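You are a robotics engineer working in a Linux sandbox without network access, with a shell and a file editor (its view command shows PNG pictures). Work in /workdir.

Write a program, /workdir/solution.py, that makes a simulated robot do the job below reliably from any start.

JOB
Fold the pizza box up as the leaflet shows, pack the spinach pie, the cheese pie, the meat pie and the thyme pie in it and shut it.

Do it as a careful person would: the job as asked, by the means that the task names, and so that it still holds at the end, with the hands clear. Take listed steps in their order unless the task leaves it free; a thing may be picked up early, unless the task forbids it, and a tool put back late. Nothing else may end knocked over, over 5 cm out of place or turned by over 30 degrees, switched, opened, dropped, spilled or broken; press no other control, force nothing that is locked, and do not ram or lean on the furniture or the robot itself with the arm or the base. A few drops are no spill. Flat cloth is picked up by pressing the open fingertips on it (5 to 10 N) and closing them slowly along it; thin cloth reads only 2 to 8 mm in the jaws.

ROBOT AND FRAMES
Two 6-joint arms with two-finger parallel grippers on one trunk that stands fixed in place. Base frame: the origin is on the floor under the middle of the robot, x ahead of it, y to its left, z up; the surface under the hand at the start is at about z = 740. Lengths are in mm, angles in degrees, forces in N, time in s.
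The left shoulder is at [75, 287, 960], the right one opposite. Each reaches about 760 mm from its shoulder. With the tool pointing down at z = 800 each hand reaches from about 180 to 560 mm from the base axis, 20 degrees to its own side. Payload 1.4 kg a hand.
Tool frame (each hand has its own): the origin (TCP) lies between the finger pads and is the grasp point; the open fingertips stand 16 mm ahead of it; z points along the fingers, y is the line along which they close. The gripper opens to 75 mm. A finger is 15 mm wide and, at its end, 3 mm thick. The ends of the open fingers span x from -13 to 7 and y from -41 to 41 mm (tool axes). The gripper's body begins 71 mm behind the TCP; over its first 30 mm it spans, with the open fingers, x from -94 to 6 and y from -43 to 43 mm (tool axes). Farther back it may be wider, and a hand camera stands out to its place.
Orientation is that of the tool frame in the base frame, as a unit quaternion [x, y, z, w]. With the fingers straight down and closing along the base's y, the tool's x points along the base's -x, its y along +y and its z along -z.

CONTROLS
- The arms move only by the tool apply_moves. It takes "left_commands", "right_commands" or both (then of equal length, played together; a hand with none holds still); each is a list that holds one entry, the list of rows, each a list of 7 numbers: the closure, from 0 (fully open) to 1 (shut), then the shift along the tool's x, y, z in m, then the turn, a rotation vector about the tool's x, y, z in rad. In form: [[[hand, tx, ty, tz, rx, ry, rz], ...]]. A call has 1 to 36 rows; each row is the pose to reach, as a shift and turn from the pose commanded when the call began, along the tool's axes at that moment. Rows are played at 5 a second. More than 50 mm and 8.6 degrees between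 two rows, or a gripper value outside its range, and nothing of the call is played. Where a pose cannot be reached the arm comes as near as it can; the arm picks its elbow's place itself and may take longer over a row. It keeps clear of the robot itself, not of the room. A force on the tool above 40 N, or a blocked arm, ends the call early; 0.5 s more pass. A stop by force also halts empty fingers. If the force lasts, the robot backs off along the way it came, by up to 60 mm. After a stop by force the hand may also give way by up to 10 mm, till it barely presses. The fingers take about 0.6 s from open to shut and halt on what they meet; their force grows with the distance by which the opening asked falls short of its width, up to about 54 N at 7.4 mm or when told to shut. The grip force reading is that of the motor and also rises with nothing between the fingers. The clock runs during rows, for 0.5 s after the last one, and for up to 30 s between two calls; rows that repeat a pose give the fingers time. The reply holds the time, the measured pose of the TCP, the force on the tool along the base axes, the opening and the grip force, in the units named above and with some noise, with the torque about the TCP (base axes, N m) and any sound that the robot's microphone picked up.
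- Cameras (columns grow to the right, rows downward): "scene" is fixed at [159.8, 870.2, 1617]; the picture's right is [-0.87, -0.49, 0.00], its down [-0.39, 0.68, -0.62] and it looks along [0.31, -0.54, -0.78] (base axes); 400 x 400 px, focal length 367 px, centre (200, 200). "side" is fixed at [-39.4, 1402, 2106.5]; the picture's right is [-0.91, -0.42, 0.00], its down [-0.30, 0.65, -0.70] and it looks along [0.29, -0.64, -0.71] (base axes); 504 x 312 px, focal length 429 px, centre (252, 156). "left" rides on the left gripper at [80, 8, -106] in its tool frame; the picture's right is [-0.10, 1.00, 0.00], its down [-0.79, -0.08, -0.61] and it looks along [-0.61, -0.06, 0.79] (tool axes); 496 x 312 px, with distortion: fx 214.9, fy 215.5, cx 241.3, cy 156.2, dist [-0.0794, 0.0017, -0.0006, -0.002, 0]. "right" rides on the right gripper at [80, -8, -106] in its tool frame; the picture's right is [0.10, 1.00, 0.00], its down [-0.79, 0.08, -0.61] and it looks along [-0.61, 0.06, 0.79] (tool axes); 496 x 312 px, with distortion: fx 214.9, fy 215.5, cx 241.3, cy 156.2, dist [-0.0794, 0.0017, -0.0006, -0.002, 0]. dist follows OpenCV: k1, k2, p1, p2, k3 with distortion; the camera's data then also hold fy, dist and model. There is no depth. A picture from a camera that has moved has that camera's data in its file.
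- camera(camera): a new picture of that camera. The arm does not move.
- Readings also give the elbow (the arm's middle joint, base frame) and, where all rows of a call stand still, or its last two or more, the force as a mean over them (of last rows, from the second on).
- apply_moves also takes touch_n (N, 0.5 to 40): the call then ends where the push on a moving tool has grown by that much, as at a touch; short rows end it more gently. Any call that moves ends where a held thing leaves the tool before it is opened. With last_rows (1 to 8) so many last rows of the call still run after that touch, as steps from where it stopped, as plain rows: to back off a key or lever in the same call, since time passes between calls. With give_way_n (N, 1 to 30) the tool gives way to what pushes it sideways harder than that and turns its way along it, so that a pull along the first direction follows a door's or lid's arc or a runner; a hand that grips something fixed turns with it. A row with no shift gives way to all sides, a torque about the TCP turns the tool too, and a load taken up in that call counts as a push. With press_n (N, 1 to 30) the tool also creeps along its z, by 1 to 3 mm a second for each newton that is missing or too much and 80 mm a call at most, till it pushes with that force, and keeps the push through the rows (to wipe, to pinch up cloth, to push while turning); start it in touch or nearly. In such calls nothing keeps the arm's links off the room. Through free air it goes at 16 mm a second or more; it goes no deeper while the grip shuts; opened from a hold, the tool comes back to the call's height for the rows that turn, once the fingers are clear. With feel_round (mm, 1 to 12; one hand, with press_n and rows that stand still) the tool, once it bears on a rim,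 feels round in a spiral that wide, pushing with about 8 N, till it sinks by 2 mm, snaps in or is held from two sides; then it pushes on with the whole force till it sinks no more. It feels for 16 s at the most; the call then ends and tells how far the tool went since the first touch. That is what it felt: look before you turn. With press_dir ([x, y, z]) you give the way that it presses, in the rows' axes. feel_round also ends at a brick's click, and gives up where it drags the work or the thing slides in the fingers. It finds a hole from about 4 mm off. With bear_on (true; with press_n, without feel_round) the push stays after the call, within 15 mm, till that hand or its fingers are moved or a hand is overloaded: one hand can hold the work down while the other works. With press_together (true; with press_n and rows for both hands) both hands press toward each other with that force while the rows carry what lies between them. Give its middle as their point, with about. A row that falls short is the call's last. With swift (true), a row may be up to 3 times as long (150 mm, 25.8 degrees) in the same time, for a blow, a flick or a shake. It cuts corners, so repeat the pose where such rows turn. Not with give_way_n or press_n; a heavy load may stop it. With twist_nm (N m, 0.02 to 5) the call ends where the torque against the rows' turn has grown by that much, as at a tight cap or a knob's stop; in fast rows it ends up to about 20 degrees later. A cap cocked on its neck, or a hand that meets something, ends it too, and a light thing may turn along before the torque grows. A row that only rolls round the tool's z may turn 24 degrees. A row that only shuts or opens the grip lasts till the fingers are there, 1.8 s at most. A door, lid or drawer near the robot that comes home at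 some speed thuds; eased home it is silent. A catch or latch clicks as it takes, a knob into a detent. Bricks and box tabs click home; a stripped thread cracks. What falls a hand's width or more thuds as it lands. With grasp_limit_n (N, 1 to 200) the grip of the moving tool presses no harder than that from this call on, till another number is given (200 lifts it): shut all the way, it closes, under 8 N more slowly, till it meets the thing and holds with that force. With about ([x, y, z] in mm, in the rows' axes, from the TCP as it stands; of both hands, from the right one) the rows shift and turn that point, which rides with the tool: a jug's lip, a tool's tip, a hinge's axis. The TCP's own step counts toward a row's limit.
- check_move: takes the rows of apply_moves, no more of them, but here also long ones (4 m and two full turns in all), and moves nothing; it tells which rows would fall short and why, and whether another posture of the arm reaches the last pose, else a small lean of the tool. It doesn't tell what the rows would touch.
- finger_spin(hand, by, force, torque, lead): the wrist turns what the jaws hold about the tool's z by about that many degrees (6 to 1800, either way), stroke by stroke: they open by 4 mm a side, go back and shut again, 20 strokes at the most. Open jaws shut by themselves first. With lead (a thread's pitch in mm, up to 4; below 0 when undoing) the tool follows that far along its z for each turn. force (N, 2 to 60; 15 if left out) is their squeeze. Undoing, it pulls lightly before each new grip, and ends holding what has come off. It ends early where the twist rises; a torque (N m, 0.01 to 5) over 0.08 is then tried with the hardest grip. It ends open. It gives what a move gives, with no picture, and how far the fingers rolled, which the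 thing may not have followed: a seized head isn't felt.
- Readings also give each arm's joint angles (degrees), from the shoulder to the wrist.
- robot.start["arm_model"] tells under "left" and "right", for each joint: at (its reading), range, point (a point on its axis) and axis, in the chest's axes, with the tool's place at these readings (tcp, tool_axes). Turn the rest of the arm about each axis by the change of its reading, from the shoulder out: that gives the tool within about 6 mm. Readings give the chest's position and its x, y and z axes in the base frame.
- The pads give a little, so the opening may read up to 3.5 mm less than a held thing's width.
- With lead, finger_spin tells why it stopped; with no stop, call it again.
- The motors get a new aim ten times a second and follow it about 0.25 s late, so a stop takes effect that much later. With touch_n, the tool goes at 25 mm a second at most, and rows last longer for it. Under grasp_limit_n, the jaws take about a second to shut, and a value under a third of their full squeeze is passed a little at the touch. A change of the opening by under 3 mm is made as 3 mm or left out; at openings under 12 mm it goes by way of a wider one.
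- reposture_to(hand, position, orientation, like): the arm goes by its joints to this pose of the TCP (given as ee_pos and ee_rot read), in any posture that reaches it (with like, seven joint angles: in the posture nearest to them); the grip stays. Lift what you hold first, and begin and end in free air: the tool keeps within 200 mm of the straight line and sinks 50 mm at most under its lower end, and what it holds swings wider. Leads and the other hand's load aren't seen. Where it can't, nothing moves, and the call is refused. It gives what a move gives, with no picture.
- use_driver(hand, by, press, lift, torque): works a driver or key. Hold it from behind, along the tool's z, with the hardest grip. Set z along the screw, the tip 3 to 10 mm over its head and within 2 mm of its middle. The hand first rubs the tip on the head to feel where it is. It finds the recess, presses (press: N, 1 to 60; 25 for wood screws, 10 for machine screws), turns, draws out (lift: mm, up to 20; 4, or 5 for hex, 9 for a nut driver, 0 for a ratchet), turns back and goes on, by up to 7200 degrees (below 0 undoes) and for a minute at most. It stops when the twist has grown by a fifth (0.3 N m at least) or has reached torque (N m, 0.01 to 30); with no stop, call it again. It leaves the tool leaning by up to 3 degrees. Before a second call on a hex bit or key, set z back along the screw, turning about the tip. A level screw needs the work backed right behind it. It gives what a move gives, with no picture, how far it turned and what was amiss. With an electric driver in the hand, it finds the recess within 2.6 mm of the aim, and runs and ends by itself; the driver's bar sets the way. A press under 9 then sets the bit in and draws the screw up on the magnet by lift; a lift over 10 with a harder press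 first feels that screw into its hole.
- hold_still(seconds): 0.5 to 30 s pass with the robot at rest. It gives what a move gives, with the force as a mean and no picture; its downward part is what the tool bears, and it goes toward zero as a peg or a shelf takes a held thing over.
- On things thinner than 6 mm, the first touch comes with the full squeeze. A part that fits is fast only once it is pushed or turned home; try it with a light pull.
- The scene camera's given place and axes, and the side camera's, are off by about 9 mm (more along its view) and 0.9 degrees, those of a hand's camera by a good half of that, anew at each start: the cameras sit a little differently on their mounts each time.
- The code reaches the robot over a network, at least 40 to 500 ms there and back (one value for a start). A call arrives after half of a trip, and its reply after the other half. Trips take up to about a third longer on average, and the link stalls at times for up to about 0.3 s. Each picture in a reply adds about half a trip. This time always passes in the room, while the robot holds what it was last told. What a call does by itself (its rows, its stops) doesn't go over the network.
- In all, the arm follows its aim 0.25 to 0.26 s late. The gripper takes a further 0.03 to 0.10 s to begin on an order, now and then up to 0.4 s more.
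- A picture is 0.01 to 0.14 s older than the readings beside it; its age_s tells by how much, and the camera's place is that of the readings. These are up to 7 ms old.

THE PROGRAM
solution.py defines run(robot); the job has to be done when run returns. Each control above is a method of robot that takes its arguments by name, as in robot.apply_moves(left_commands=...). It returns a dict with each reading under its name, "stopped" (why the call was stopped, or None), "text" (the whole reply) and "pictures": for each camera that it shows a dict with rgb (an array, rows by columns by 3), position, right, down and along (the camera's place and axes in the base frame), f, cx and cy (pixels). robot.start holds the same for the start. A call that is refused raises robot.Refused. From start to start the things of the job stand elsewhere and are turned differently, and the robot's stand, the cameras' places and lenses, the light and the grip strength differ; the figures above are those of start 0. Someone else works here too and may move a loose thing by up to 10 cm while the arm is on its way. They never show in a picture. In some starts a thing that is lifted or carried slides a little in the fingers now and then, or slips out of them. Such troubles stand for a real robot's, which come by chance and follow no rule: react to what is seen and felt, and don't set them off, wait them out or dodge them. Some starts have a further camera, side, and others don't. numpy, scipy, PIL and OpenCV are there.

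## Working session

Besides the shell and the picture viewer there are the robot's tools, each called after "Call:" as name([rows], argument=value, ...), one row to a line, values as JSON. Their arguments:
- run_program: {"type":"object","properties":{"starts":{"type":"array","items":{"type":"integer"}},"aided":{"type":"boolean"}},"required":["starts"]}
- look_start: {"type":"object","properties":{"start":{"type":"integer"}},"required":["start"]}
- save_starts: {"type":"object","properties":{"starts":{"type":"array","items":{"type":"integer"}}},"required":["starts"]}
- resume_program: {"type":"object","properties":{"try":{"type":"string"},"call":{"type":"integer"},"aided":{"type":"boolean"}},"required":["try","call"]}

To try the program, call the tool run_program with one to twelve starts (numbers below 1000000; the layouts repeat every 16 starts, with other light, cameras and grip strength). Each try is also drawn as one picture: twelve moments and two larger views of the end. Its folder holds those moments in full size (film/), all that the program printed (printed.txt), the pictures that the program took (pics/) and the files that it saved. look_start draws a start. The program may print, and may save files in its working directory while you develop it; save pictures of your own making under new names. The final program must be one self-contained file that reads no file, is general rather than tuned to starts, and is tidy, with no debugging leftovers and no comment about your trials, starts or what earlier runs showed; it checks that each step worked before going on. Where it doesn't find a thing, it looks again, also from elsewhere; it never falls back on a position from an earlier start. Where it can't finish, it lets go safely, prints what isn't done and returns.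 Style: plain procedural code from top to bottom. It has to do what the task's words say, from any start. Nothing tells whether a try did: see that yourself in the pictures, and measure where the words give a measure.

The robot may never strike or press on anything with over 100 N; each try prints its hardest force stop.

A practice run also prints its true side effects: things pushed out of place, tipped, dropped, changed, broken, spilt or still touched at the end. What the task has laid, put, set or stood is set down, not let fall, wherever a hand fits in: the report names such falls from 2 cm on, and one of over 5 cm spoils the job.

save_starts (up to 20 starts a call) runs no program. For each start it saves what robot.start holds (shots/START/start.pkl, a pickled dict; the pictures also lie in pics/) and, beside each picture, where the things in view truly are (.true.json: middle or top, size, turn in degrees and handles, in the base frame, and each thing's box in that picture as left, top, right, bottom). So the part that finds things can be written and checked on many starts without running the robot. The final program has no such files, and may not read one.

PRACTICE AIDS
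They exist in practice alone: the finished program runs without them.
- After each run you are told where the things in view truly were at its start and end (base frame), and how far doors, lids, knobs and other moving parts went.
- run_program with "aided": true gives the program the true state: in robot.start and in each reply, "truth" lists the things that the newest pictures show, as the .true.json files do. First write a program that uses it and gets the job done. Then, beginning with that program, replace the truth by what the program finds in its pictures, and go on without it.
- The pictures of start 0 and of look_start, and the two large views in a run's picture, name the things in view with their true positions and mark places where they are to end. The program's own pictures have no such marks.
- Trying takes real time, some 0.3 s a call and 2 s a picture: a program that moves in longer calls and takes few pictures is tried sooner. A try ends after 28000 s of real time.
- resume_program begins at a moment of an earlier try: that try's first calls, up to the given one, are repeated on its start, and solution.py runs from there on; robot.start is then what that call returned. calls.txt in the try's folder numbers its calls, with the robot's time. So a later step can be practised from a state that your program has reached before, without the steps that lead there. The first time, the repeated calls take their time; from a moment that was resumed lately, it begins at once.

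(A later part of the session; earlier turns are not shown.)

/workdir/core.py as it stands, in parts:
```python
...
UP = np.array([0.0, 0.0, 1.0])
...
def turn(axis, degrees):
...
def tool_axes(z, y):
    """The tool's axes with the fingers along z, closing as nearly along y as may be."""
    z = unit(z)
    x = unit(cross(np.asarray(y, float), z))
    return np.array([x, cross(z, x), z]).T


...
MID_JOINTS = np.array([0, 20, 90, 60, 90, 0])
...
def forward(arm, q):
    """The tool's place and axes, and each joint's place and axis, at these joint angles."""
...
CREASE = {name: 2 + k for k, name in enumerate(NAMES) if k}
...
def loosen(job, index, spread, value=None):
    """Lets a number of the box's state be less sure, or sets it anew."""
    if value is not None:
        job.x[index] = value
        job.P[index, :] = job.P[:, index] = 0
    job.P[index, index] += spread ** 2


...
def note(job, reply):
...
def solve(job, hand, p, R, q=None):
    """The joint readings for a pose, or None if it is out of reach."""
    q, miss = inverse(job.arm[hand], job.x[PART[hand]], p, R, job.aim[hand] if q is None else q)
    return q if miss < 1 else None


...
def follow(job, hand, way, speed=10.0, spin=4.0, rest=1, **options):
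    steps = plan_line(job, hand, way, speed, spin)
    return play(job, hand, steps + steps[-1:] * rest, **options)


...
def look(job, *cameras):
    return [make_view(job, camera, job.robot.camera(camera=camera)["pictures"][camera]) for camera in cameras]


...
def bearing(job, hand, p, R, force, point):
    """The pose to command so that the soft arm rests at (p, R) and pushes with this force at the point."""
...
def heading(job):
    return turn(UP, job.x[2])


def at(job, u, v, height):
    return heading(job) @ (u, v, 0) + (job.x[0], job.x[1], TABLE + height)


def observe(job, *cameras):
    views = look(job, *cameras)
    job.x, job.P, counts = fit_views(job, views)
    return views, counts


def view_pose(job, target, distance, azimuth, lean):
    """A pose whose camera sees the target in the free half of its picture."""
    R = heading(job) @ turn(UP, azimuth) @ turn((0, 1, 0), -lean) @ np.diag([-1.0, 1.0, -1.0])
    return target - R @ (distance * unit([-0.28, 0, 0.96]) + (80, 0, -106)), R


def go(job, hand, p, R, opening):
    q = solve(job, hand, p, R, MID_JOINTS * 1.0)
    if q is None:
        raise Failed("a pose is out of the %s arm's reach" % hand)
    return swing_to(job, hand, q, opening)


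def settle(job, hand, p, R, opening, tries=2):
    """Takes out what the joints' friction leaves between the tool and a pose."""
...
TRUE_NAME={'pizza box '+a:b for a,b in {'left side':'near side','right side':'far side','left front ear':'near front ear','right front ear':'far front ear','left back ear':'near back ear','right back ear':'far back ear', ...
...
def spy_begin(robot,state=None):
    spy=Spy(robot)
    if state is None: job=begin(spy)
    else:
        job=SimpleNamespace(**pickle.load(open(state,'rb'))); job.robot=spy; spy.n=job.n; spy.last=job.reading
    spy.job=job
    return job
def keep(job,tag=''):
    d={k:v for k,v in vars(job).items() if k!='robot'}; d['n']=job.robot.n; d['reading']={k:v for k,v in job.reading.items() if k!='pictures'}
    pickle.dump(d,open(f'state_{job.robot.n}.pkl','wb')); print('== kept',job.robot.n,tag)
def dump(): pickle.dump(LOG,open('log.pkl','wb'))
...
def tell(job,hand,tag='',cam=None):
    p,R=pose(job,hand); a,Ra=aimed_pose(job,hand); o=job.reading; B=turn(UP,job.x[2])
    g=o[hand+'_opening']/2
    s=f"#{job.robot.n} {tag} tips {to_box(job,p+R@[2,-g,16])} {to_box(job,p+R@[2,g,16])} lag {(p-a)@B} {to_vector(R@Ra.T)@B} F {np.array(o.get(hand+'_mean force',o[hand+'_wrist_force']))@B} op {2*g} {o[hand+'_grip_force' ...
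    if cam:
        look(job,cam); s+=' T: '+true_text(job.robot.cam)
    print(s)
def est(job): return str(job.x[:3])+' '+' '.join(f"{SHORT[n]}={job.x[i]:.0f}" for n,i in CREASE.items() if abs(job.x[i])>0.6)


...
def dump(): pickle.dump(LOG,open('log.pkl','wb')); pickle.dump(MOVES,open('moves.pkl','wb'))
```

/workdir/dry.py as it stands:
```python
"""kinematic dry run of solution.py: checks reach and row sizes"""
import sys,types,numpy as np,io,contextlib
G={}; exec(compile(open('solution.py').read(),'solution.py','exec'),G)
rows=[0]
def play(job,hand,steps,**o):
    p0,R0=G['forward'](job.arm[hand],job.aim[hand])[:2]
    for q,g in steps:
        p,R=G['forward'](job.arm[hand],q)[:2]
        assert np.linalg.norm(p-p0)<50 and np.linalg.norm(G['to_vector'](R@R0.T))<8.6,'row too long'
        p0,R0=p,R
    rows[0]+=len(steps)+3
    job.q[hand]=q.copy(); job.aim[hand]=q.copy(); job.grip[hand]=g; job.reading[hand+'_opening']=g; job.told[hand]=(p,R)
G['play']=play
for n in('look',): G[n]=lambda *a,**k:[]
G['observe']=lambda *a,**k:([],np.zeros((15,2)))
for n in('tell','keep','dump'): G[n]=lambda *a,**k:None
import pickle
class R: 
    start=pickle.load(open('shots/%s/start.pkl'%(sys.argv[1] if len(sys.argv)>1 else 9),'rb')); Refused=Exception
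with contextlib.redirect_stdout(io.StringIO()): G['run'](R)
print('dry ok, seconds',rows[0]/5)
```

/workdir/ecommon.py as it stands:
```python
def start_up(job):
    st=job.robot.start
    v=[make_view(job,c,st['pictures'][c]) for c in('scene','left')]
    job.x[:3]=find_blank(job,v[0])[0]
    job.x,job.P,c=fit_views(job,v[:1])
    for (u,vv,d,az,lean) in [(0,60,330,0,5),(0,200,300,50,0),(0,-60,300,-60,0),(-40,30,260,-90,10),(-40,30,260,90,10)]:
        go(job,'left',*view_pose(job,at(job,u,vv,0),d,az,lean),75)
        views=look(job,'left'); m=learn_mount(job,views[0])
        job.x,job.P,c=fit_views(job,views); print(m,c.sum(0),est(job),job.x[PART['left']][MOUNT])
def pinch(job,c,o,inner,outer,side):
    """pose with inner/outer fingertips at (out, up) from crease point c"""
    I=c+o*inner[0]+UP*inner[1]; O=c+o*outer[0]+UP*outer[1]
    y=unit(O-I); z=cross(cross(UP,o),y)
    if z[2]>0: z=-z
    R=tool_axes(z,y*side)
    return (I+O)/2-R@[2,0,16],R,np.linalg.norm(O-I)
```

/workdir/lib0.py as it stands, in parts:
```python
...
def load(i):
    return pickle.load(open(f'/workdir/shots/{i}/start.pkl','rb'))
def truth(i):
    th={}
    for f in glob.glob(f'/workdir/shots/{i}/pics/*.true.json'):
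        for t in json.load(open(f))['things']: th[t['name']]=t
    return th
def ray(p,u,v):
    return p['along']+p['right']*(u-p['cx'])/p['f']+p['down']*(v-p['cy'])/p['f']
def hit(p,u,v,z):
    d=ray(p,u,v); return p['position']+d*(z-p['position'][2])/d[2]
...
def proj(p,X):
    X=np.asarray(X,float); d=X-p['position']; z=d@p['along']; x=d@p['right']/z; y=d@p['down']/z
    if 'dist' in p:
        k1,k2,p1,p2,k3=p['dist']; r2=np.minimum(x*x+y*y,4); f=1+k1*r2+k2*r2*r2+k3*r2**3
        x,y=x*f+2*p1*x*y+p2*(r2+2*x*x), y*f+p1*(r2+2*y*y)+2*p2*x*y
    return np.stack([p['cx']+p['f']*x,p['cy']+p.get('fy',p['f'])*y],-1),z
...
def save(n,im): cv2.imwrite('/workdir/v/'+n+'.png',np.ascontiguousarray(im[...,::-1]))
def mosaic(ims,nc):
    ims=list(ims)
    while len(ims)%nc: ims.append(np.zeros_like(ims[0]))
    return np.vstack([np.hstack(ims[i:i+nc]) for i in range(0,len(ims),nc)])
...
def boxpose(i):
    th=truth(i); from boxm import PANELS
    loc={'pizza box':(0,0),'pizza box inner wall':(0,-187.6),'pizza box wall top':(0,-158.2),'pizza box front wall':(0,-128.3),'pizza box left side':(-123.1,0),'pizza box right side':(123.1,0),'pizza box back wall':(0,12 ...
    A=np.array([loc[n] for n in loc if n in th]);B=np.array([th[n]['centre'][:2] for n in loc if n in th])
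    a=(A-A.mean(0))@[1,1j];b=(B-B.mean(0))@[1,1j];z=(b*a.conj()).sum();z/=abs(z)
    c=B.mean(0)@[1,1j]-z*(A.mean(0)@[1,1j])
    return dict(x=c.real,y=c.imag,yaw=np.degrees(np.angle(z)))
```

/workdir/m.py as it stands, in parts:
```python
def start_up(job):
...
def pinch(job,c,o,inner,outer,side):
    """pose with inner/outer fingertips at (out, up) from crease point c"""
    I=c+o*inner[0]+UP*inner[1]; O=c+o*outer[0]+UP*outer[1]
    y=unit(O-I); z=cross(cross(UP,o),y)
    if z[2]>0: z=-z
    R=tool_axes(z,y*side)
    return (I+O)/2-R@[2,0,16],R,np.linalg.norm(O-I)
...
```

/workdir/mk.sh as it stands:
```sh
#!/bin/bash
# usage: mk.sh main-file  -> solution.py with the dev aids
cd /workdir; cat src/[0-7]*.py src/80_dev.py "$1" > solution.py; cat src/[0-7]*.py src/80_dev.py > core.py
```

View /workdir/runs/012_start9/film.png

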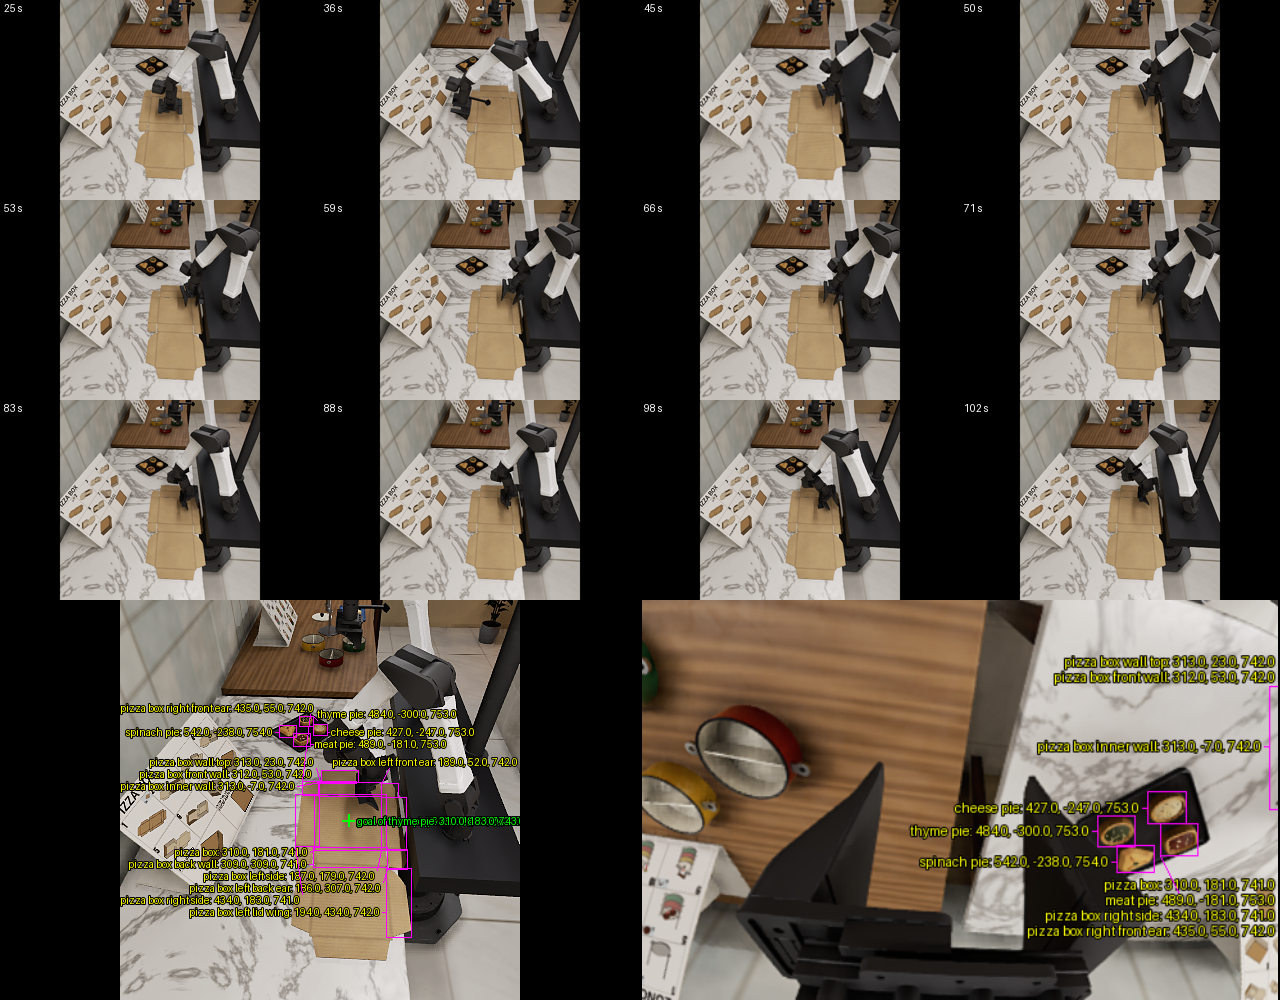

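```bash
cd /workdir; cat > t.py <<'EOF'
from lib0 import *
ims=[]
for i in (9,5,13):
    s=load(i); P=s['pictures']; print(i,list(P),P['scene']['position'])
    for c in('scene','side'):
        if c not in P: continue
        p=P[c]; im=cv2.resize(np.clip(p['rgb'].astype(float)**0.6*255**0.4,0,255).astype(np.uint8),None,fx=2,fy=2,interpolation=cv2.INTER_CUBIC)
        for z,col in((893,(255,0,0)),):
            pts=np.array([[-140,-400,z],[140,-400,z],[140,400,z],[-140,400,z]],float)
            uv,_=proj(p,pts); cv2.polylines(im,[np.int32(uv*2+0.5)],True,col,1)
        ims.append(cv2.copyMakeBorder(im,0,800-im.shape[0],0,1008-im.shape[1],0))
save('a',cv2.resize(mosaic(ims[:4],2),None,fx=.75,fy=.75,interpolation=cv2.INTER_AREA))
print(s['arm_model']['left']['point'])
EOF
python3 t.py
```

```text
9 ['scene', 'right', 'left', 'side'] [ 349.6  847.5 1529.4]
5 ['scene', 'right', 'left', 'side'] [ 687.8  821.4 1381.9]
13 ['scene', 'right', 'left', 'side'] [-382.4  790.8 1678.8]
[[60.0, 300.0, -40.9], [74.2, 285.9, 0.0], [74.2, 285.9, 0.0], [133.8, 226.7, 250.3], [312.4, 49.4, 232.6], [340.8, 21.2, 158.9], [312.8, 48.7, 123.3]]
```

View /workdir/v/a.png

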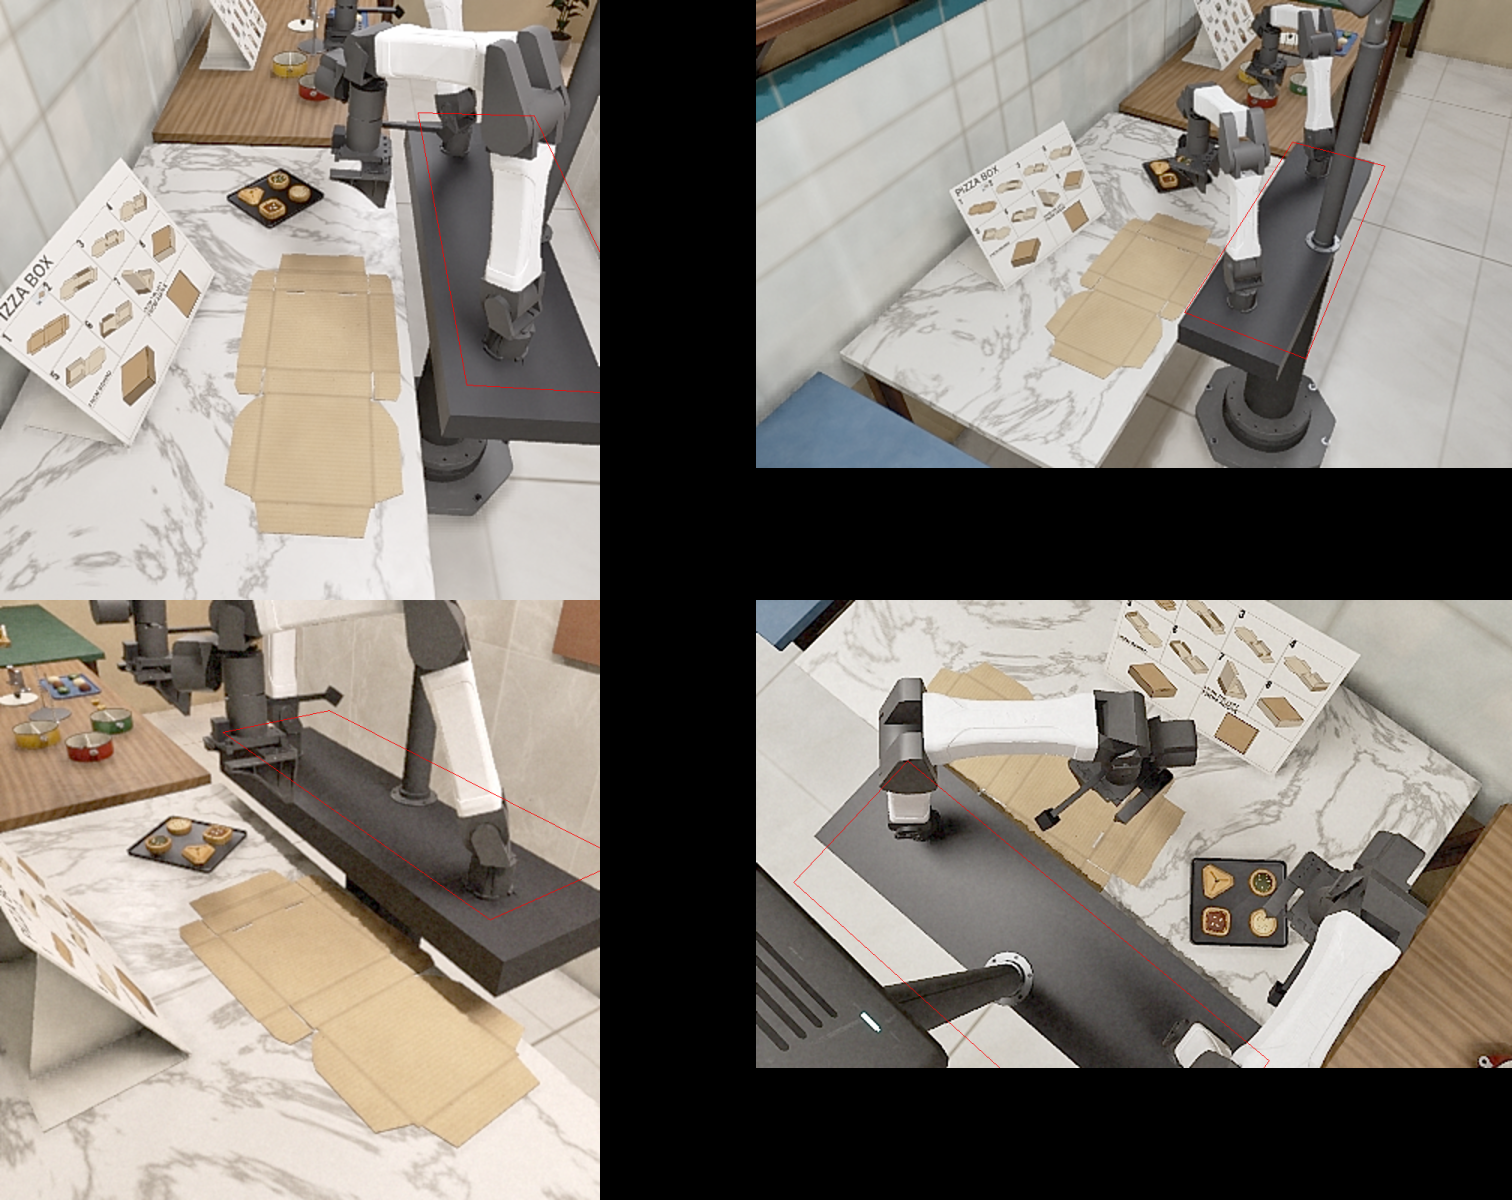

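```bash
cd /workdir; cat > t.py <<'EOF'
from lib0 import *
np.set_printoptions(precision=1,suppress=True)
def tri(obs):
    A=np.zeros((3,3));b=np.zeros(3)
    for i,c,u,v in obs:
        p=load(i)['pictures'][c]; d=ray(p,u/1.5,v/1.5); d/=np.linalg.norm(d); M=np.eye(3)-np.outer(d,d); A+=M;b+=M@p['position']
    return np.linalg.solve(A,b)
print(tri([(9,'scene',440,418),(5,'scene',494,368),(9,'side',425,321)]))
print(tri([(9,'scene',442,440),(5,'scene',497,395),(9,'side',423,338)]))
print(hit(load(5)['pictures']['side'],60/1.5,236/1.5,885), hit(load(9)['pictures']['side'],542/1.5,365/1.5,885), hit(load(9)['pictures']['scene'],406/1.5,122/1.5,885))
print(hit(load(5)['pictures']['side'],250/1.5,378/1.5,885))
from core import *
for i in range(16):
    b=boxpose(i); t=truth(i); B=turn(UP,b['yaw']); c=np.array([b['x'],b['y'],0])
    pies=np.mean([t[n]['centre'] for n in t if n.endswith('pie')],0)
    f=lambda u,v:(c+B@[u,v,0])[:2]
    print(i,np.round([b['x'],b['y'],b['yaw']]),'near edge',f(-150,-159),f(-150,159),'wing',f(-135,326),'pies',pies[:2],((pies-c)@B)[:2], 'far edge dist',np.linalg.norm(f(150,0)-[60,300]).round())
print(set(t))
EOF
python3 t.py
```

```text
[156.6 418.5 845.2]
[151.  431.7 804.2]
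[-61.1 432.6 885. ] [-129.9  418.5  885. ] [ 169.6 -365.6  885. ]
[-31.   13.1 885. ]
0 [440. 317.   1.] near edge [292.6 155.3] [287.5 473.3] wing [299.8 640.5] pies [ 548. -131.] [ 100.7 -449.4] far edge dist 530.0
1 [502. 288.  18.] near edge [409.5  89.6] [309.7 391.6] wing [271.5 554.8] pies [463.2 -90. ] [-155.3 -346.4] far edge dist 585.0
2 [499. 130.  15.] near edge [396.3 -62.6] [312.7 244.2] wing [283.3 409.3] pies [ 479.  -188.2] [-103.3 -302. ] far edge dist 598.0
3 [456. 164.  -1.] near edge [304.3   7.3] [308.3 325.3] wing [325.4 492.1] pies [ 683.2 -286.5] [ 232.6 -448. ] far edge dist 563.0
4 [386. 135.  20.] near edge [300.7 -66.2] [190.1 232. ] wing [146.1 393.7] pies [ 433.  -276.5] [ -99.2 -402.2] far edge dist 480.0
5 [290. 152.   6.] near edge [157.1 -20.8] [125.2 295.6] wing [123.3 463.3] pies [ 324.2 -241.5] [  -5.8 -395.4] far edge dist 402.0
6 [338. 367.  17.] near edge [241.4 170.9] [148.6 475.1] wing [114.2 639.2] pies [381.  -40.8] [ -78.2 -402.2] far edge dist 436.0
7 [378. 158. -20.] near edge [183.4  58.4] [290. 358.] wing [360.1 510.3] pies [ 436.8 -225.8] [ 184.  -341.8] far edge dist 498.0
8 [335. 235.  23.] near edge [259.   29.8] [135.1 322.7] wing [ 83.8 482.3] pies [ 409.2 -117.2] [ -68.9 -353. ] far edge dist 413.0
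9 [359. 180.   1.] near edge [210.5  19.8] [207.6 337.8] wing [221.1 504.9] pies [ 485.5 -241.5] [ 122.6 -422.8] far edge dist 464.0
10 [417. 198.   7.] near edge [287.   21.8] [248.3 337.4] wing [242.9 505. ] pies [ 628. -112.] [ 172.2 -333.2] far edge dist 512.0
11 [491. 208.   3.] near edge [350.9  40.4] [332.1 357.9] wing [337.3 525.5] pies [ 498.5 -166. ] [ -14.9 -373.8] far edge dist 587.0
12 [424. 150.   8.] near edge [297.5 -28.2] [253.1 286.7] wing [244.7 454.2] pies [ 348.2 -241. ] [-129.5 -376.8] far edge dist 528.0
13 [506. 153.   3.] near edge [365.4 -14.3] [346.9 303.1] wing [352.1 470.7] pies [ 428.  -300.8] [-104.3 -448.6] far edge dist 611.0
14 [477.  48.  11.] near edge [ 359. -136.] [300.4 176.5] wing [284.3 343.4] pies [ 489.2 -300.8] [ -52.4 -344.9] far edge dist 608.0
15 [445. 303.   9.] near edge [322.1 121.6] [271.3 435.5] wing [259.4 602.8] pies [473.8 -82. ] [ -32.8 -384.2] far edge dist 534.0
{'pizza box front wall', 'pizza box left lid wing', 'thyme pie', 'cheese pie', 'pizza box right front ear', 'pizza box back wall', 'pizza box inside', 'spinach pie', 'meat pie', 'pizza box right side', 'pizza box left side', 'pizza box left front ear', 'pizza box inner wall', 'pizza box left back ear', 'pizza box wall top', 'pizza box'}
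```

```bash
cd /workdir
cat > e7.py <<'EOF'
def lift(job,h,tops,N,S,low,a=14):
    B=heading(job); r=53.2
    for top in tops:
        c=at(job,-96.5,-30,0); o=-B[:,0]
        p,R,g=pinch(job,c,o,(-a,3),(73.9-a,low),1)
        follow(job,h,[(p+UP*45,R,g)],rest=2,spin=7); settle(job,h,p+UP*45,R,g); loosen(job,0,3); loosen(job,CREASE['near side'],10); observe(job,'left','scene'); print(est(job))
        c=at(job,-96.5,-30,0); p,R,g=pinch(job,c,o,(-a,3),(73.9-a,low),1); I=c-o*a+UP*3
        follow(job,h,[(p,R,g),(*bearing(job,h,p,R,-N*UP,I),g)],speed=8,rest=1); tell(job,h,'press')
        p,R,g=pinch(job,c,o,(-a,3),(r,low),1)
        follow(job,h,[(*bearing(job,h,p,R,-N*UP-3*o,I),g-12)],speed=6,rest=3,grasp_limit_n=S); tell(job,h,'squeeze')
        for stage in ((0,3,6),(9,12),(16,20),(25,30),(36,42),(48,55)):
            if stage[-1]>top: break
            way=[]
            for phi in stage:
                p,R,g=pinch(job,c,o,(-a,3),(r*np.cos(np.radians(phi+low)),r*np.sin(np.radians(phi+low))),1)
                way.append((*bearing(job,h,p,R,-N*UP-3*o,I),g-12))
            follow(job,h,way,speed=5,spin=2,rest=1)
            if stage[-1]==top or top==tops[0]: tell(job,h,'arc%d'%phi,'scene')
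        follow(job,h,[(*bearing(job,h,p,R,-5*UP,I),75),(p+UP*6,R,75),(p+UP*50,R,75)],speed=8,spin=2,rest=2); tell(job,h,'up','scene')
def run(robot):
    job=spy_begin(robot); h='left'
    try:
        start_up(job); keep(job)
        B=heading(job)
        p,R,g=pinch(job,at(job,-96.5,-30,0),-B[:,0],(-14,3),(60,0),1)
        go(job,h,p+UP*60,R,75)
        lift(job,h,(20,),25,12,-1)
        R=tool_axes(-UP+0.4*B[:,0],B[:,1]); p=at(job,160,40,16)
        go(job,h,p+UP*40,R,75)
        follow(job,h,[(p+UP*25,R,75),(p-UP*8,R,75)],speed=12,rest=1)
        follow(job,h,[(p-UP*8-B[:,0]*60,R,75)],speed=6,rest=2); tell(job,h,'drag','scene')
        follow(job,h,[(p+UP*20-B[:,0]*50,R,75),(p+UP*100-B[:,0]*150,R,75)],speed=20,rest=2)
        job.x[0]-=30; loosen(job,0,20); loosen(job,1,5); loosen(job,2,2); observe(job,'left','scene'); print(est(job))
        keep(job)
        lift(job,h,(20,30,42,55),20,10,-8)
    finally: dump()
EOF
cat ecommon.py e7.py > m.py; ./mk.sh m.py; sed -i "s/^for n in('tell'/G['learn_mount']=lambda *a:False; _fv=G['fit_views']; G['fit_views']=lambda j,v,**k:_fv(j,v,**k) if v and v[0] else (j.x,j.P,np.zeros((15,2))); G['look']=lambda *a:[None]\nfor n in('tell'/" dry.py; python3 dry.py 10
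```

```text
Traceback (most recent call last):
  File "/workdir/dry.py", line 21, in <module>
    with contextlib.redirect_stdout(io.StringIO()): G['run'](R)
                                                    ~~~~~~~~^^^
  File "solution.py", line 731, in run
    go(job,h,p+UP*60,R,75)
    ~~^^^^^^^^^^^^^^^^^^^^
  File "solution.py", line 623, in go
    raise Failed("a pose is out of the %s arm's reach" % hand)
Failed: a pose is out of the left arm's reach
```

```bash
cd /workdir; sed -i 's/,1)$/,-1)/; s/,1); I=/,-1); I=/' e7.py; grep -c -- ",-1)" e7.py; cat ecommon.py e7.py > m.py; ./mk.sh m.py; python3 dry.py 10
```

```text
6
dry ok, seconds 118.0
```

Call:
run_program(starts=[10], aided=true)

```text
start 10: the program ran to its end; ended at 147 s after 91 calls; force stops 2, the hardest at 42 N; side effects: none; picture: runs/013_start10/film.png
truly, at the start (base frame, mm): pizza box middle [417.0, 198.0, 741.0], turned 7.0 degrees; spinach pie middle [574.0, -129.0, 754.0], turned -25.0 degrees; pizza box inside top [416.0, 199.0, 743.0], turned 7.0 degrees; cheese pie middle [683.0, -93.0, 753.0], turned 147.0 degrees; meat pie middle [640.0, -171.0, 753.0], turned -34.0 degrees; thyme pie middle [615.0, -55.0, 753.0], turned -21.0 degrees; pizza box left side middle [294.0, 183.0, 741.0], turned to 0.0 degrees (shut 90.0, open 0.0); pizza box left front ear middle [310.0, 56.0, 741.0], turned to -0.0 degrees (shut 90.0, open 0.0); pizza box front wall middle [432.0, 70.0, 741.0], turned to -0.0 degrees (shut 90.0, open 0.0); pizza box wall top middle [436.0, 41.0, 741.0], turned to -0.0 degrees (shut 90.0, open 0.0); pizza box left back ear middle [279.0, 309.0, 741.0], turned to 0.0 degrees (shut 90.0, open 0.0); pizza box back wall middle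 [401.0, 325.0, 741.0], turned to -0.0 degrees (shut 90.0, open 0.0); pizza box inner wall middle [439.0, 12.0, 741.0], turned to 0.0 degrees (shut 90.0, open 0.0); pizza box right side middle [539.0, 213.0, 741.0], turned to 0.0 degrees (shut 90.0, open 0.0); red tin middle [460.0, -680.0, 760.0], turned -96.0 degrees; pizza box right front ear middle [554.0, 86.0, 741.0], turned to -0.0 degrees (shut 90.0, open 0.0)
truly, at the end (base frame, mm): pizza box middle [368.0, 195.0, 741.0], turned 6.0 degrees; spinach pie middle [574.0, -129.0, 754.0], turned -25.0 degrees; pizza box inside top [368.0, 196.0, 743.0], turned 6.0 degrees; cheese pie middle [683.0, -93.0, 753.0], turned 147.0 degrees; meat pie middle [640.0, -171.0, 753.0], turned -34.0 degrees; thyme pie middle [615.0, -55.0, 753.0], turned -21.0 degrees; pizza box left side middle [248.0, 182.0, 753.0], turned to 26.0 degrees (shut 90.0, open 0.0); pizza box left front ear middle [262.0, 55.0, 753.0], turned to 0.1 degrees (shut 90.0, open 0.0); pizza box left back ear middle [235.0, 309.0, 753.0], turned to 0.0 degrees (shut 90.0, open 0.0); pizza box front wall middle [382.0, 67.0, 742.0], turned to 0.0 degrees (shut 90.0, open 0.0); pizza box wall top middle [385.0, 37.0, 742.0], turned to -0.0 degrees (shut 90.0, open 0.0); pizza box back wall middle [355.0, 322.0, 742.0], turned to 0.0 degrees (shut 90.0, open 0.0); pizza box inner wall middle [388.0, 8.0, 742.0], turned to -0.0 degrees (shut 90.0, open 0.0); pizza box right side middle [491.0, 208.0, 742.0], turned to 0.1 degrees (shut 90.0, open 0.0); pizza box right front ear middle [504.0, 81.0, 742.0], turned to 0.1 degrees (shut 90.0, open 0.0); pizza box left lid wing middle [229.0, 436.0, 742.0], turned to 0.1 degrees (shut 90.0, open 0.0)
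truly, parts that move: pizza box left side turns from 90 (shut) to 0 (open) degrees: 0 at the start, 0 to 56.8 on the way, 26 at the end; pizza box left front ear turns from 90 (shut) to 0 (open) degrees: -0 at the start, -0 to 0.1 on the way, 0.1 at the end; pizza box front wall turns from 90 (shut) to 0 (open) degrees: -0 at the start, -0 to 0.1 on the way, 0 at the end; pizza box wall top turns from 90 (shut) to 0 (open) degrees: -0 at the start, -0 to -0 on the way, -0 at the end; pizza box left back ear turns from 90 (shut) to 0 (open) degrees: 0 at the start, 0 to 0.1 on the way, 0 at the end; pizza box back wall turns from 90 (shut) to 0 (open) degrees: -0 at the start, -0 to 0.4 on the way, 0 at the end; pizza box inner wall turns from 90 (shut) to 0 (open) degrees: 0 at the start, 0 to 0 on the way, -0 at the end; pizza box right side turns from 90 (shut) to 0 (open) degrees: 0 at the start, 0 to 0.1 on the way, 0.1 at the end
 arc20 tips [-152.2  -24.3    6.9] [-92.7 -24.4  -2.4] lag [ 2.3  2.6 16.2] [ 2.3 -0.6  0.4] F [ 0.5 -1.5 31.5] op 60.2 12.0 T: ns=21.1 | [376.0, 193.0, 741.0] 7.0 tilt 0
#45 up tips [-179.7  -20.1   44.1] [-107.5  -20.2   23.6] lag [-25.7   9.7 -23.8] [ 0.4  8.9 -0.2] F [-0.4 -0.3 -1.1] op 75.0 0.1 T: ns=4.8 | [376.0, 192.0, 741.0] 7.0 tilt 0
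[376.9 194.6   7.4] ns=5
#52 press tips [-178.9  -25.7   -2.9] [-104.2  -25.2    1.3] lag [0. 0. 0.] [0. 0. 0.] F [-3.9 -0.3 18.1] op 74.8 0.1
   #53 stopped in row 6 (left hand): the force on the tool passed its limit at 41 N (the readings are from after the stop); the commanded pose is now the measured one []
#53 squeeze tips [-163.3  -21.7   -2.7] [-104.   -21.6    3.2] lag [0. 0. 0.] [0. 0. 0.] F [-8.3  2.1 39.3] op 59.6 0.0
#57 arc30 tips [-156.   -24.2   18.9] [-103.7  -24.1    1.3] lag [-16.2   5.   22.1] [2.2 3.6 1.3] F [-2.5  0.1 18.4] op 55.2 0.1 T: ns=1.3 | [375.0, 192.0, 743.0] 7.0 tilt 1
#59 up tips [-153.2  -31.6   63.3] [-81.4 -31.6  42.6] lag [-2.8 -1.3 -8.6] [-0.9  1.1  0.2] F [-0.4 -0.4 -0.5] op 74.8 0.1 T: ns=4.3 | [376.0, 192.0, 741.0] 7.0 tilt 0
[376.2 194.4   7.4] ns=5
#66 press tips [-158.9  -32.6   -9.1] [-84.8 -32.3   0.6] lag [0. 0. 0.] [0. 0. 0.] F [-1.  -0.5 18.2] op 74.8 0.8
#67 squeeze tips [-156.3  -32.6   -9.5] [-85.  -32.3   0.4] lag [0. 0. 0.] [0. 0. 0.] F [-1.5 -0.1 18.4] op 72.0 1.2
   #70 stopped in row 7 (left hand): the force on the tool passed its limit at 42 N (the readings are from after the stop); the commanded pose is now the measured one []
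#72 arc42 tips [-136.2  -28.2   23.4] [-90.1 -29.1   1.1] lag [-14.2   2.5  25.5] [1.5 3.9 1.7] F [-0.8 -2.1 15.9] op 51.2 0.1 T: ns=6.8 | [377.0, 192.0, 741.0] 7.0 tilt 0
#74 up tips [-149.3  -31.1   75.8] [-82.1 -31.8  42.7] lag [-3.7 -1.1 -7.3] [-1.2  1.5 -0.1] F [-0.4  0.1 -0.7] op 75.0 0.1 T: ns=6.8 | [377.0, 192.0, 741.0] 7.0 tilt 0
[377.1 194.3   7.4] ns=7
#81 press tips [-160.5  -33.6   -8.7] [-86.  -33.4   0.7] lag [0. 0. 0.] [0. 0. 0.] F [-1.7 -0.5 17.4] op 75.0 0.1
#82 squeeze tips [-158.   -33.8   -8.8] [-86.4 -33.7   0.7] lag [0. 0. 0.] [0. 0. 0.] F [-0.6 -0.5 17.2] op 72.2 1.2
#88 arc55 tips [-135.5  -32.    30.9] [-98.5 -33.   -0.4] lag [-30.8   0.2  32.8] [ 0.5 10.6  4.2] F [ 6.9 -4.9 28.1] op 48.4 0.1 T: ns=56.8 | [376.0, 192.0, 741.0] 7.0 tilt 0
#90 up tips [-162.1  -18.5   70.4] [-109.5  -17.7   16.9] lag [-26.   12.  -29.1] [ 0.1 10.   0.6] F [-0.5  0.1 -0.1] op 75.0 0.0 T: ns=26.0 | [368.0, 195.0, 741.0] 6.0 tilt 0
```

```bash
cd /workdir; sed -n 6,24p runs/013_start10/printed.txt | cut -c1-250; cat > t.py <<'EOF'
import pickle,numpy as np
np.set_printoptions(precision=1,suppress=True,linewidth=200)
for m in pickle.load(open('runs/013_start10/moves.pkl','rb')):
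    if 36<m['n']<56 or m['n']>84: print(m['n'],m['stop'],m['aim'],m['q']-m['aim'],m['read']['time'])
EOF
python3 t.py
```

```text
== kept 10 
[418.2 199.4   7.5] ns=4
#16 press tips [-162.9  -28.6   -1.3] [-88.5 -29.   -0.1] lag [ 45.  -10.1  30.7] [  0.4 -10.4  -0.9] F [ 3.3  0.8 24.9] op 74.4 0.0
#17 squeeze tips [-152.9  -30.    -1. ] [-88.9 -30.2   0.7] lag [30.3 -7.9 30.2] [ 0.5 -7.1 -0.2] F [-0.7 -0.9 24.6] op 64.0 12.1
#18 arc6 tips [-152.1  -30.1    3. ] [-88.4 -30.2   1.1] lag [23.3 -6.4 29.6] [ 0.9 -6.8  0.1] F [-2.4 -1.1 21.6] op 63.8 10.9 T: ns=4.0 | [414.0, 197.0, 741.0] 7.0 tilt 0
#20 arc12 tips [-150.5  -30.7    8.5] [-87.4 -31.    0.9] lag [16.9 -5.6 30.4] [ 0.9 -4.5  0.4] F [-4.  -0.9 21.9] op 63.6 9.3 T: ns=10.5 | [414.0, 197.0, 741.0] 7.0 tilt 0
#22 arc20 tips [-139.2  -30.8   12.6] [-87.7 -31.8   1.1] lag [11.1 -4.2 31.4] [ 1.2 -2.6  0.2] F [ 0.4 -0.3 20.6] op 52.8 0.0 T: ns=1.6 | [414.0, 197.0, 741.0] 7.0 tilt 0
#24 up tips [-153.9  -28.9   66.6] [-80.7 -29.   49.9] lag [-2.5  1.1 -2. ] [-0.   0.3 -0.1] F [-0.4  0.3 -0.4] op 75.0 0.0 T: ns=1.6 | [414.0, 197.0, 741.0] 7.0 tilt 0
#28 drag tips [117.6   3.2  -1.1] [117.4  78.2  -1.5] lag [12.7  0.8  6.1] [-0.3 -2.6  0.2] F [ 2.8 -0.3  0.9] op 75.0 0.1 T:  | [382.0, 193.0, 742.0] 7.0 tilt 0
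[379.3 194.6   7.5] ns=4
== kept 32 
[378.1 194.9   7.5] ns=3
#37 press tips [-161.8  -27.6   -8.3] [-87.4 -27.4   0.9] lag [0. 0. 0.] [0. 0. 0.] F [-0.7 -1.7 17. ] op 75.0 0.1
#38 squeeze tips [-159.4  -27.8   -8.2] [-87.8 -27.6   1. ] lag [0. 0. 0.] [0. 0. 0.] F [-0.1  0.3 16.1] op 72.2 0.9
#39 arc6 tips [-150.4  -27.7   -7.8] [-89.  -27.4   1. ] lag [0. 0. 0.] [0. 0. 0.] F [ 0.9 -0.4 15.1] op 62.0 10.3 T: ns=1.7 | [376.0, 193.0, 741.0] 7.0 tilt 0
#41 arc12 tips [-153.9  -23.5   -0.8] [-92.3 -23.6  -2.7] lag [ 9.8  1.6 15.2] [ 2.5 -3.5  0.2] F [-1.4 -0.1 31.7] op 61.6 8.0 T: ns=12.6 | [376.0, 193.0, 741.0] 7.0 tilt 0
#43 arc20 tips [-152.2  -24.3    6.9] [-92.7 -24.4  -2.4] lag [ 2.3  2.6 16.2] [ 2.3 -0.6  0.4] F [ 0.5 -1.5 31.5] op 60.2 12.0 T: ns=21.1 | [376.0, 193.0, 741.0] 7.0 tilt 0
#45 up tips [-179.7  -20.1   44.1] [-107.5  -20.2   23.6] lag [-25.7   9.7 -23.8] [ 0.4  8.9 -0.2] F [-0.4 -0.3 -1.1] op 75.0 0.1 T: ns=4.8 | [376.0, 192.0, 741.0] 7.0 tilt 0
[376.9 194.6   7.4] ns=5
37 out of reach [ 45.8  28.  138.2  17.   86.6 -32. ] [-0.2 -3.7 -1.9  0.2  7.9 -0.7] 66.9
38 out of reach [ 45.3  27.8 137.7  15.1  89.6 -32.9] [ 0.4 -3.4 -1.4  2.1  5.2  0.2] 68.4
39 out of reach [ 42.7  28.7 133.9  20.2  86.9 -35.7] [ 2.7 -4.4  2.4 -3.8  8.5  2.8] 69.6
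41 None [ 40.5  30.1 130.2  24.9  84.6 -38.2] [ 0.8 -2.2 -1.2  2.9  4.2  1.1] 72.2
43 None [ 37.6  32.7 124.6  31.2  81.8 -41.8] [ 0.4 -2.  -1.5  4.6  1.9  1. ] 74.7
45 None [ 38.1  21.4 120.6  45.3  84.1 -40.3] [-1.1  5.   1.3  0.7 -5.7 -2.1] 78.0
47 None [ 45.8  15.5 133.9  27.6  95.6 -32.7] [-1.1  3.3  1.1  0.8 -7.8 -0.7] 80.0
48 None [ 46.8  13.4 132.8  25.7 103.5 -33. ] [-1.4  2.6  1.6  0.8 -7.9 -0. ] 81.7
49 None [ 47.2  12.9 132.2  26.9 103.5 -32.7] [-1.6  2.9  1.9  0.3 -7.9 -0.3] 82.8
52 out of reach [ 45.9  27.8 138.4  16.9  86.6 -31.8] [ 0.3 -4.8 -1.6  3.5  4.8  0.1] 86.2
53 stopped in row 6 (left hand): the force on the tool passed its limit at 41 N (the readings are from after the stop); the commanded pose is now the measured one [ 45.5  27.6 137.9  15.   89.6 -32.7] [ 1.2 -3.9 -1.8  5.7  5.1  1.2] 88.0
54 None [ 42.8  28.6 134.1  20.2  86.9 -35.5] [ 0.7 -3.5 -1.2  4.9  2.9  0.8] 90.4
55 None [ 40.6  30.  130.4  24.9  84.6 -38.1] [ 0.4 -3.4 -1.   5.1  1.5  0.8] 91.8
85 None [ 37.7  32.6 124.7  31.2  81.8 -41.7] [ 0.3 -2.1 -1.6  3.7  1.   0.7] 137.7
86 None [ 34.4  37.  117.   39.2  78.6 -46.3] [-0.  -1.9 -1.6  5.3 -1.4  0.9] 139.4
87 None [ 31.   43.7 106.6  49.2  75.4 -52.2] [-0.5 -1.3 -1.9  8.  -4.1  0.8] 141.1
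88 None [ 27.8  52.7  93.8  61.   72.2 -58.8] [-0.5 -0.7 -1.5 11.1 -6.7  0.6] 143.1
90 None [ 28.3  42.9  92.   78.   69.4 -55. ] [-1.4  7.1  1.5  1.2 -4.1 -4. ] 147.1
```

```bash
cd /workdir; cat >> ecommon.py <<'EOF'
def tilted(c,o,a,theta,g,side):
    """inner fingertip a mm inside the crease, hand tilted inward by theta"""
    I=c-o*a+UP*3; y=o*np.cos(np.radians(theta))+UP*np.sin(np.radians(theta)); z=o*np.sin(np.radians(theta))-UP*np.cos(np.radians(theta))
    R=tool_axes(z,y*side)
    return I+y*g/2-R@[2,0,16],R,I
def span(a,r,phi): 
    e=np.array([a+r*np.cos(np.radians(phi)),r*np.sin(np.radians(phi))-1.5]); return np.linalg.norm(e),np.degrees(np.arctan2(e[1],e[0]))
def truly(job,name):
    look(job,'scene'); t=[t for t in job.robot.cam['truth'] if TRUE_NAME.get(t['name'])==name]
    return t[0]['now'] if t else None
EOF
cat > e8.py <<'EOF'
def stage(job,h,phi0,top,N=15,S=10,th0=-8,a=14,hold=0,side=-1,close=None):
    B=heading(job); r=53.2; o=-B[:,0]; c=at(job,-96.5,-30,0)
    p,R,I=tilted(c,o,a,th0,75,side)
    follow(job,h,[(p+UP*70,R,75)],rest=2,spin=7,speed=20); loosen(job,0,4);loosen(job,1,2); loosen(job,CREASE['near side'],3,phi0); observe(job,'left','scene'); 
    c=at(job,-96.5,-30,0); p,R,I=tilted(c,o,a,th0,75,side)
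    follow(job,h,[(p+UP*5,R,75)],speed=12); settle(job,h,p+UP*5,R,75)
    follow(job,h,[(*bearing(job,h,p,R,-N*UP,I),75)],speed=8,rest=1)
    d,al=span(a,r,phi0); hh=d*np.sin(np.radians(al-th0)); way=[]
    for phi in np.linspace(phi0,top,int((top-phi0)/5)+2):
        d,al=span(a,r,phi); th=al-np.degrees(np.arcsin(hh/d)); g=np.sqrt(d*d-hh*hh)
        p,R,I=tilted(c,o,a,th,g,side); way.append((*bearing(job,h,p,R,-N*UP-2*o,I),g-10))
    follow(job,h,way[:1],speed=6,rest=3,grasp_limit_n=S)
    follow(job,h,way[1:],speed=6,spin=3,rest=1); tell(job,h,'arc %d th %d'%(top,th),'scene')
    if close:
        way=[]
        for gg in np.linspace(g,5,8):
            p,R,I=tilted(c,o,a,th,gg,side); way.append((*bearing(job,h,p,R,-N*UP-2*o,I),max(gg-10,0)))
        follow(job,h,way,speed=6,spin=3,rest=3); tell(job,h,'closed','scene')
    if hold: note(job,job.robot.hold_still(seconds=hold)); print('held',truly(job,'near side'))
    p,R,I=tilted(c,o,a,th,75,side)
    follow(job,h,[(*bearing(job,h,p,R,-8*UP,I),75)],speed=8)
    p,R,I=tilted(c,o,a,0,75,side)
    follow(job,h,[(*bearing(job,h,p,R,-8*UP,I),75),(p+UP*10,R,75),(p+UP*70,R,75)],speed=12,spin=5,rest=2)
    s=truly(job,'near side'); print('   set',s); return s
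def run(robot):
    job=spy_begin(robot); h='left'
    try:
        start_up(job); keep(job)
        B=heading(job)
        R=tool_axes(-UP+0.75*B[:,0],B[:,1]); p=at(job,160,40,0)-R@[4,0,16]
        go(job,h,p+UP*40,R,75)
        follow(job,h,[(p+UP*10,R,75),(p-UP*10,R,75)],speed=12,rest=1)
        follow(job,h,[(p-UP*10-B[:,0]*52,R,75)],speed=6,rest=2); tell(job,h,'drag','scene')
        follow(job,h,[(p+UP*20-B[:,0]*50,R,75),(p+UP*100-B[:,0]*150,R,75)],speed=20,rest=2)
        job.x[0]-=30; loosen(job,0,20); loosen(job,1,5); loosen(job,2,2); observe(job,'left','scene'); print(est(job))
        keep(job)
        s=stage(job,h,0,30)
        s=stage(job,h,s,30,hold=20)
        job.robot.hold_still(seconds=20); print('later',truly(job,'near side'))
        s=stage(job,h,s,50)
        keep(job)
        s=stage(job,h,s,72)
        keep(job)
        s=stage(job,h,s,78,a=6,close=True)
        keep(job)
    finally: dump()
EOF
cat ecommon.py e8.py > m.py; ./mk.sh m.py; sed -i "s/^for n in('tell'/G['truly']=lambda *a:_sets.pop(0) if len(_sets)>1 else _sets[0]; _sets=[10,10,10,10,22,35,50]\nfor n in('tell'/; s/^class R: /class R:\n    hold_still=staticmethod(lambda **k:R.start)/" dry.py; python3 dry.py 11
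```

```text
dry ok, seconds 109.6
```

Call:
run_program(starts=[11], aided=true)

```text
start 11: the program crashed; ended at 5 s after 4 calls; force stops 0; side effects: none; picture: runs/014_start11/film.png
truly, at the start (base frame, mm): pizza box middle [491.0, 208.0, 741.0], turned 3.0 degrees; spinach pie middle [532.0, -212.0, 754.0], turned 84.0 degrees; pizza box inside top [491.0, 210.0, 743.0], turned 3.0 degrees; cheese pie middle [462.0, -120.0, 753.0], turned -104.0 degrees; meat pie middle [551.0, -135.0, 753.0], turned 75.0 degrees; thyme pie middle [449.0, -197.0, 753.0], turned 88.0 degrees; pizza box left side middle [368.0, 201.0, 741.0], turned to 0.0 degrees (shut 90.0, open 0.0); pizza box left front ear middle [376.0, 73.0, 741.0], turned to -0.0 degrees (shut 90.0, open 0.0); pizza box left back ear middle [361.0, 328.0, 741.0], turned to 0.0 degrees (shut 90.0, open 0.0); pizza box front wall middle [499.0, 80.0, 741.0], turned to -0.0 degrees (shut 90.0, open 0.0); pizza box wall top middle [501.0, 50.0, 741.0], turned to -0.0 degrees (shut 90.0, open 0.0); pizza box back wall middle [484.0, 336.0, 741.0], turned to -0.0 degrees (shut 90.0, open 0.0); pizza box inner wall middle [502.0, 21.0, 741.0], turned to 0.0 degrees (shut 90.0, open 0.0); red tin middle [460.0, -730.0, 760.0], turned -96.0 degrees; pizza box right side middle [614.0, 215.0, 741.0], turned to 0.0 degrees (shut 90.0, open 0.0); pizza box right front ear middle [622.0, 88.0, 741.0], turned to -0.0 degrees (shut 90.0, open 0.0)
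truly, at the end (base frame, mm): pizza box middle [491.0, 208.0, 741.0], turned 3.0 degrees; spinach pie middle [532.0, -212.0, 754.0], turned 84.0 degrees; pizza box inside top [491.0, 210.0, 743.0], turned 3.0 degrees; cheese pie middle [462.0, -120.0, 753.0], turned -104.0 degrees; meat pie middle [551.0, -135.0, 753.0], turned 75.0 degrees; thyme pie middle [449.0, -197.0, 753.0], turned 88.0 degrees; pizza box lid middle [477.0, 459.0, 741.0], turned to 0.0 degrees (shut 90.0, open 0.0); pizza box back wall middle [484.0, 336.0, 741.0], turned to -0.0 degrees (shut 90.0, open 0.0); pizza box left lid wing middle [363.0, 456.0, 741.0], turned to 0.0 degrees (shut 90.0, open 0.0); pizza box right lid wing middle [589.0, 469.0, 741.0], turned to 0.0 degrees (shut 90.0, open 0.0); pizza box left back ear middle [361.0, 328.0, 741.0], turned to 0.0 degrees (shut 90.0, open 0.0); pizza box right back ear middle [607.0, 342.0, 741.0], turned to 0.0 degrees (shut 90.0, open 0.0); pizza box lid flap middle [470.0, 577.0, 741.0], turned to 0.0 degrees (shut 90.0, open 0.0); pizza box left side middle [368.0, 201.0, 741.0], turned to 0.0 degrees (shut 90.0, open 0.0); pizza box right side middle [614.0, 215.0, 741.0], turned to 0.0 degrees (shut 90.0, open 0.0); red tin middle [460.0, -730.0, 760.0], turned -96.0 degrees
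truly, parts that move: pizza box left side turns from 90 (shut) to 0 (open) degrees: 0 at the start, 0 to 0 on the way, 0 at the end; pizza box left front ear turns from 90 (shut) to 0 (open) degrees: -0 at the start, -0 to -0 on the way, -0 at the end; pizza box left back ear turns from 90 (shut) to 0 (open) degrees: 0 at the start, 0 to 0 on the way, 0 at the end; pizza box front wall turns from 90 (shut) to 0 (open) degrees: -0 at the start, -0 to -0 on the way, -0 at the end; pizza box wall top turns from 90 (shut) to 0 (open) degrees: -0 at the start, -0 to -0 on the way, -0 at the end; pizza box back wall turns from 90 (shut) to 0 (open) degrees: -0 at the start, -0 to -0 on the way, -0 at the end; pizza box inner wall turns from 90 (shut) to 0 (open) degrees: 0 at the start, 0 to 0 on the way, 0 at the end; pizza box right side turns from 90 (shut) to 0 (open) degrees: 0 at the start, 0 to 0 on the way, 0 at the end
True [212. 213.] [479.9 223.8   3.6]  [-1.5 -2.5  2.2  0.2  0.   0.1]
True [163. 165.] [482.6 218.1   3.6]  [-2.  -1.6  1.9  0.3  0.2  0.2]
Traceback (most recent call last):
  File "solution.py", line 743, in run
    start_up(job); keep(job)
    ~~~~~~~~^^^^^
  File "solution.py", line 696, in start_up
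    go(job,'left',*view_pose(job,at(job,u,vv,0),d,az,lean),75)
    ~~^^^^^^^^^^^^^^^^^^^^^^^^^^^^^^^^^^^^^^^^^^^^^^^^^^^^^^^^
  File "solution.py", line 623, in go
    raise Failed("a pose is out of the %s arm's reach" % hand)
<run_path>.Failed: a pose is out of the left arm's reach
```

```bash
cd /workdir; python3 - <<'EOF'
s=open('ecommon.py').read()
s=s.replace("""        go(job,'left',*view_pose(job,at(job,u,vv,0),d,az,lean),75)
""","""        for k in range(0,200,20):
            p,R=view_pose(job,at(job,u-k,vv,0),d,az,lean)
            if solve(job,'left',p+[20,0,0],R,MID_JOINTS*1.0) is not None: break
        go(job,'left',p,R,75)
""")
open('ecommon.py','w').write(s)
EOF
cat ecommon.py e8.py > m.py; ./mk.sh m.py; python3 dry.py 11
```

```text
dry ok, seconds 109.6
```

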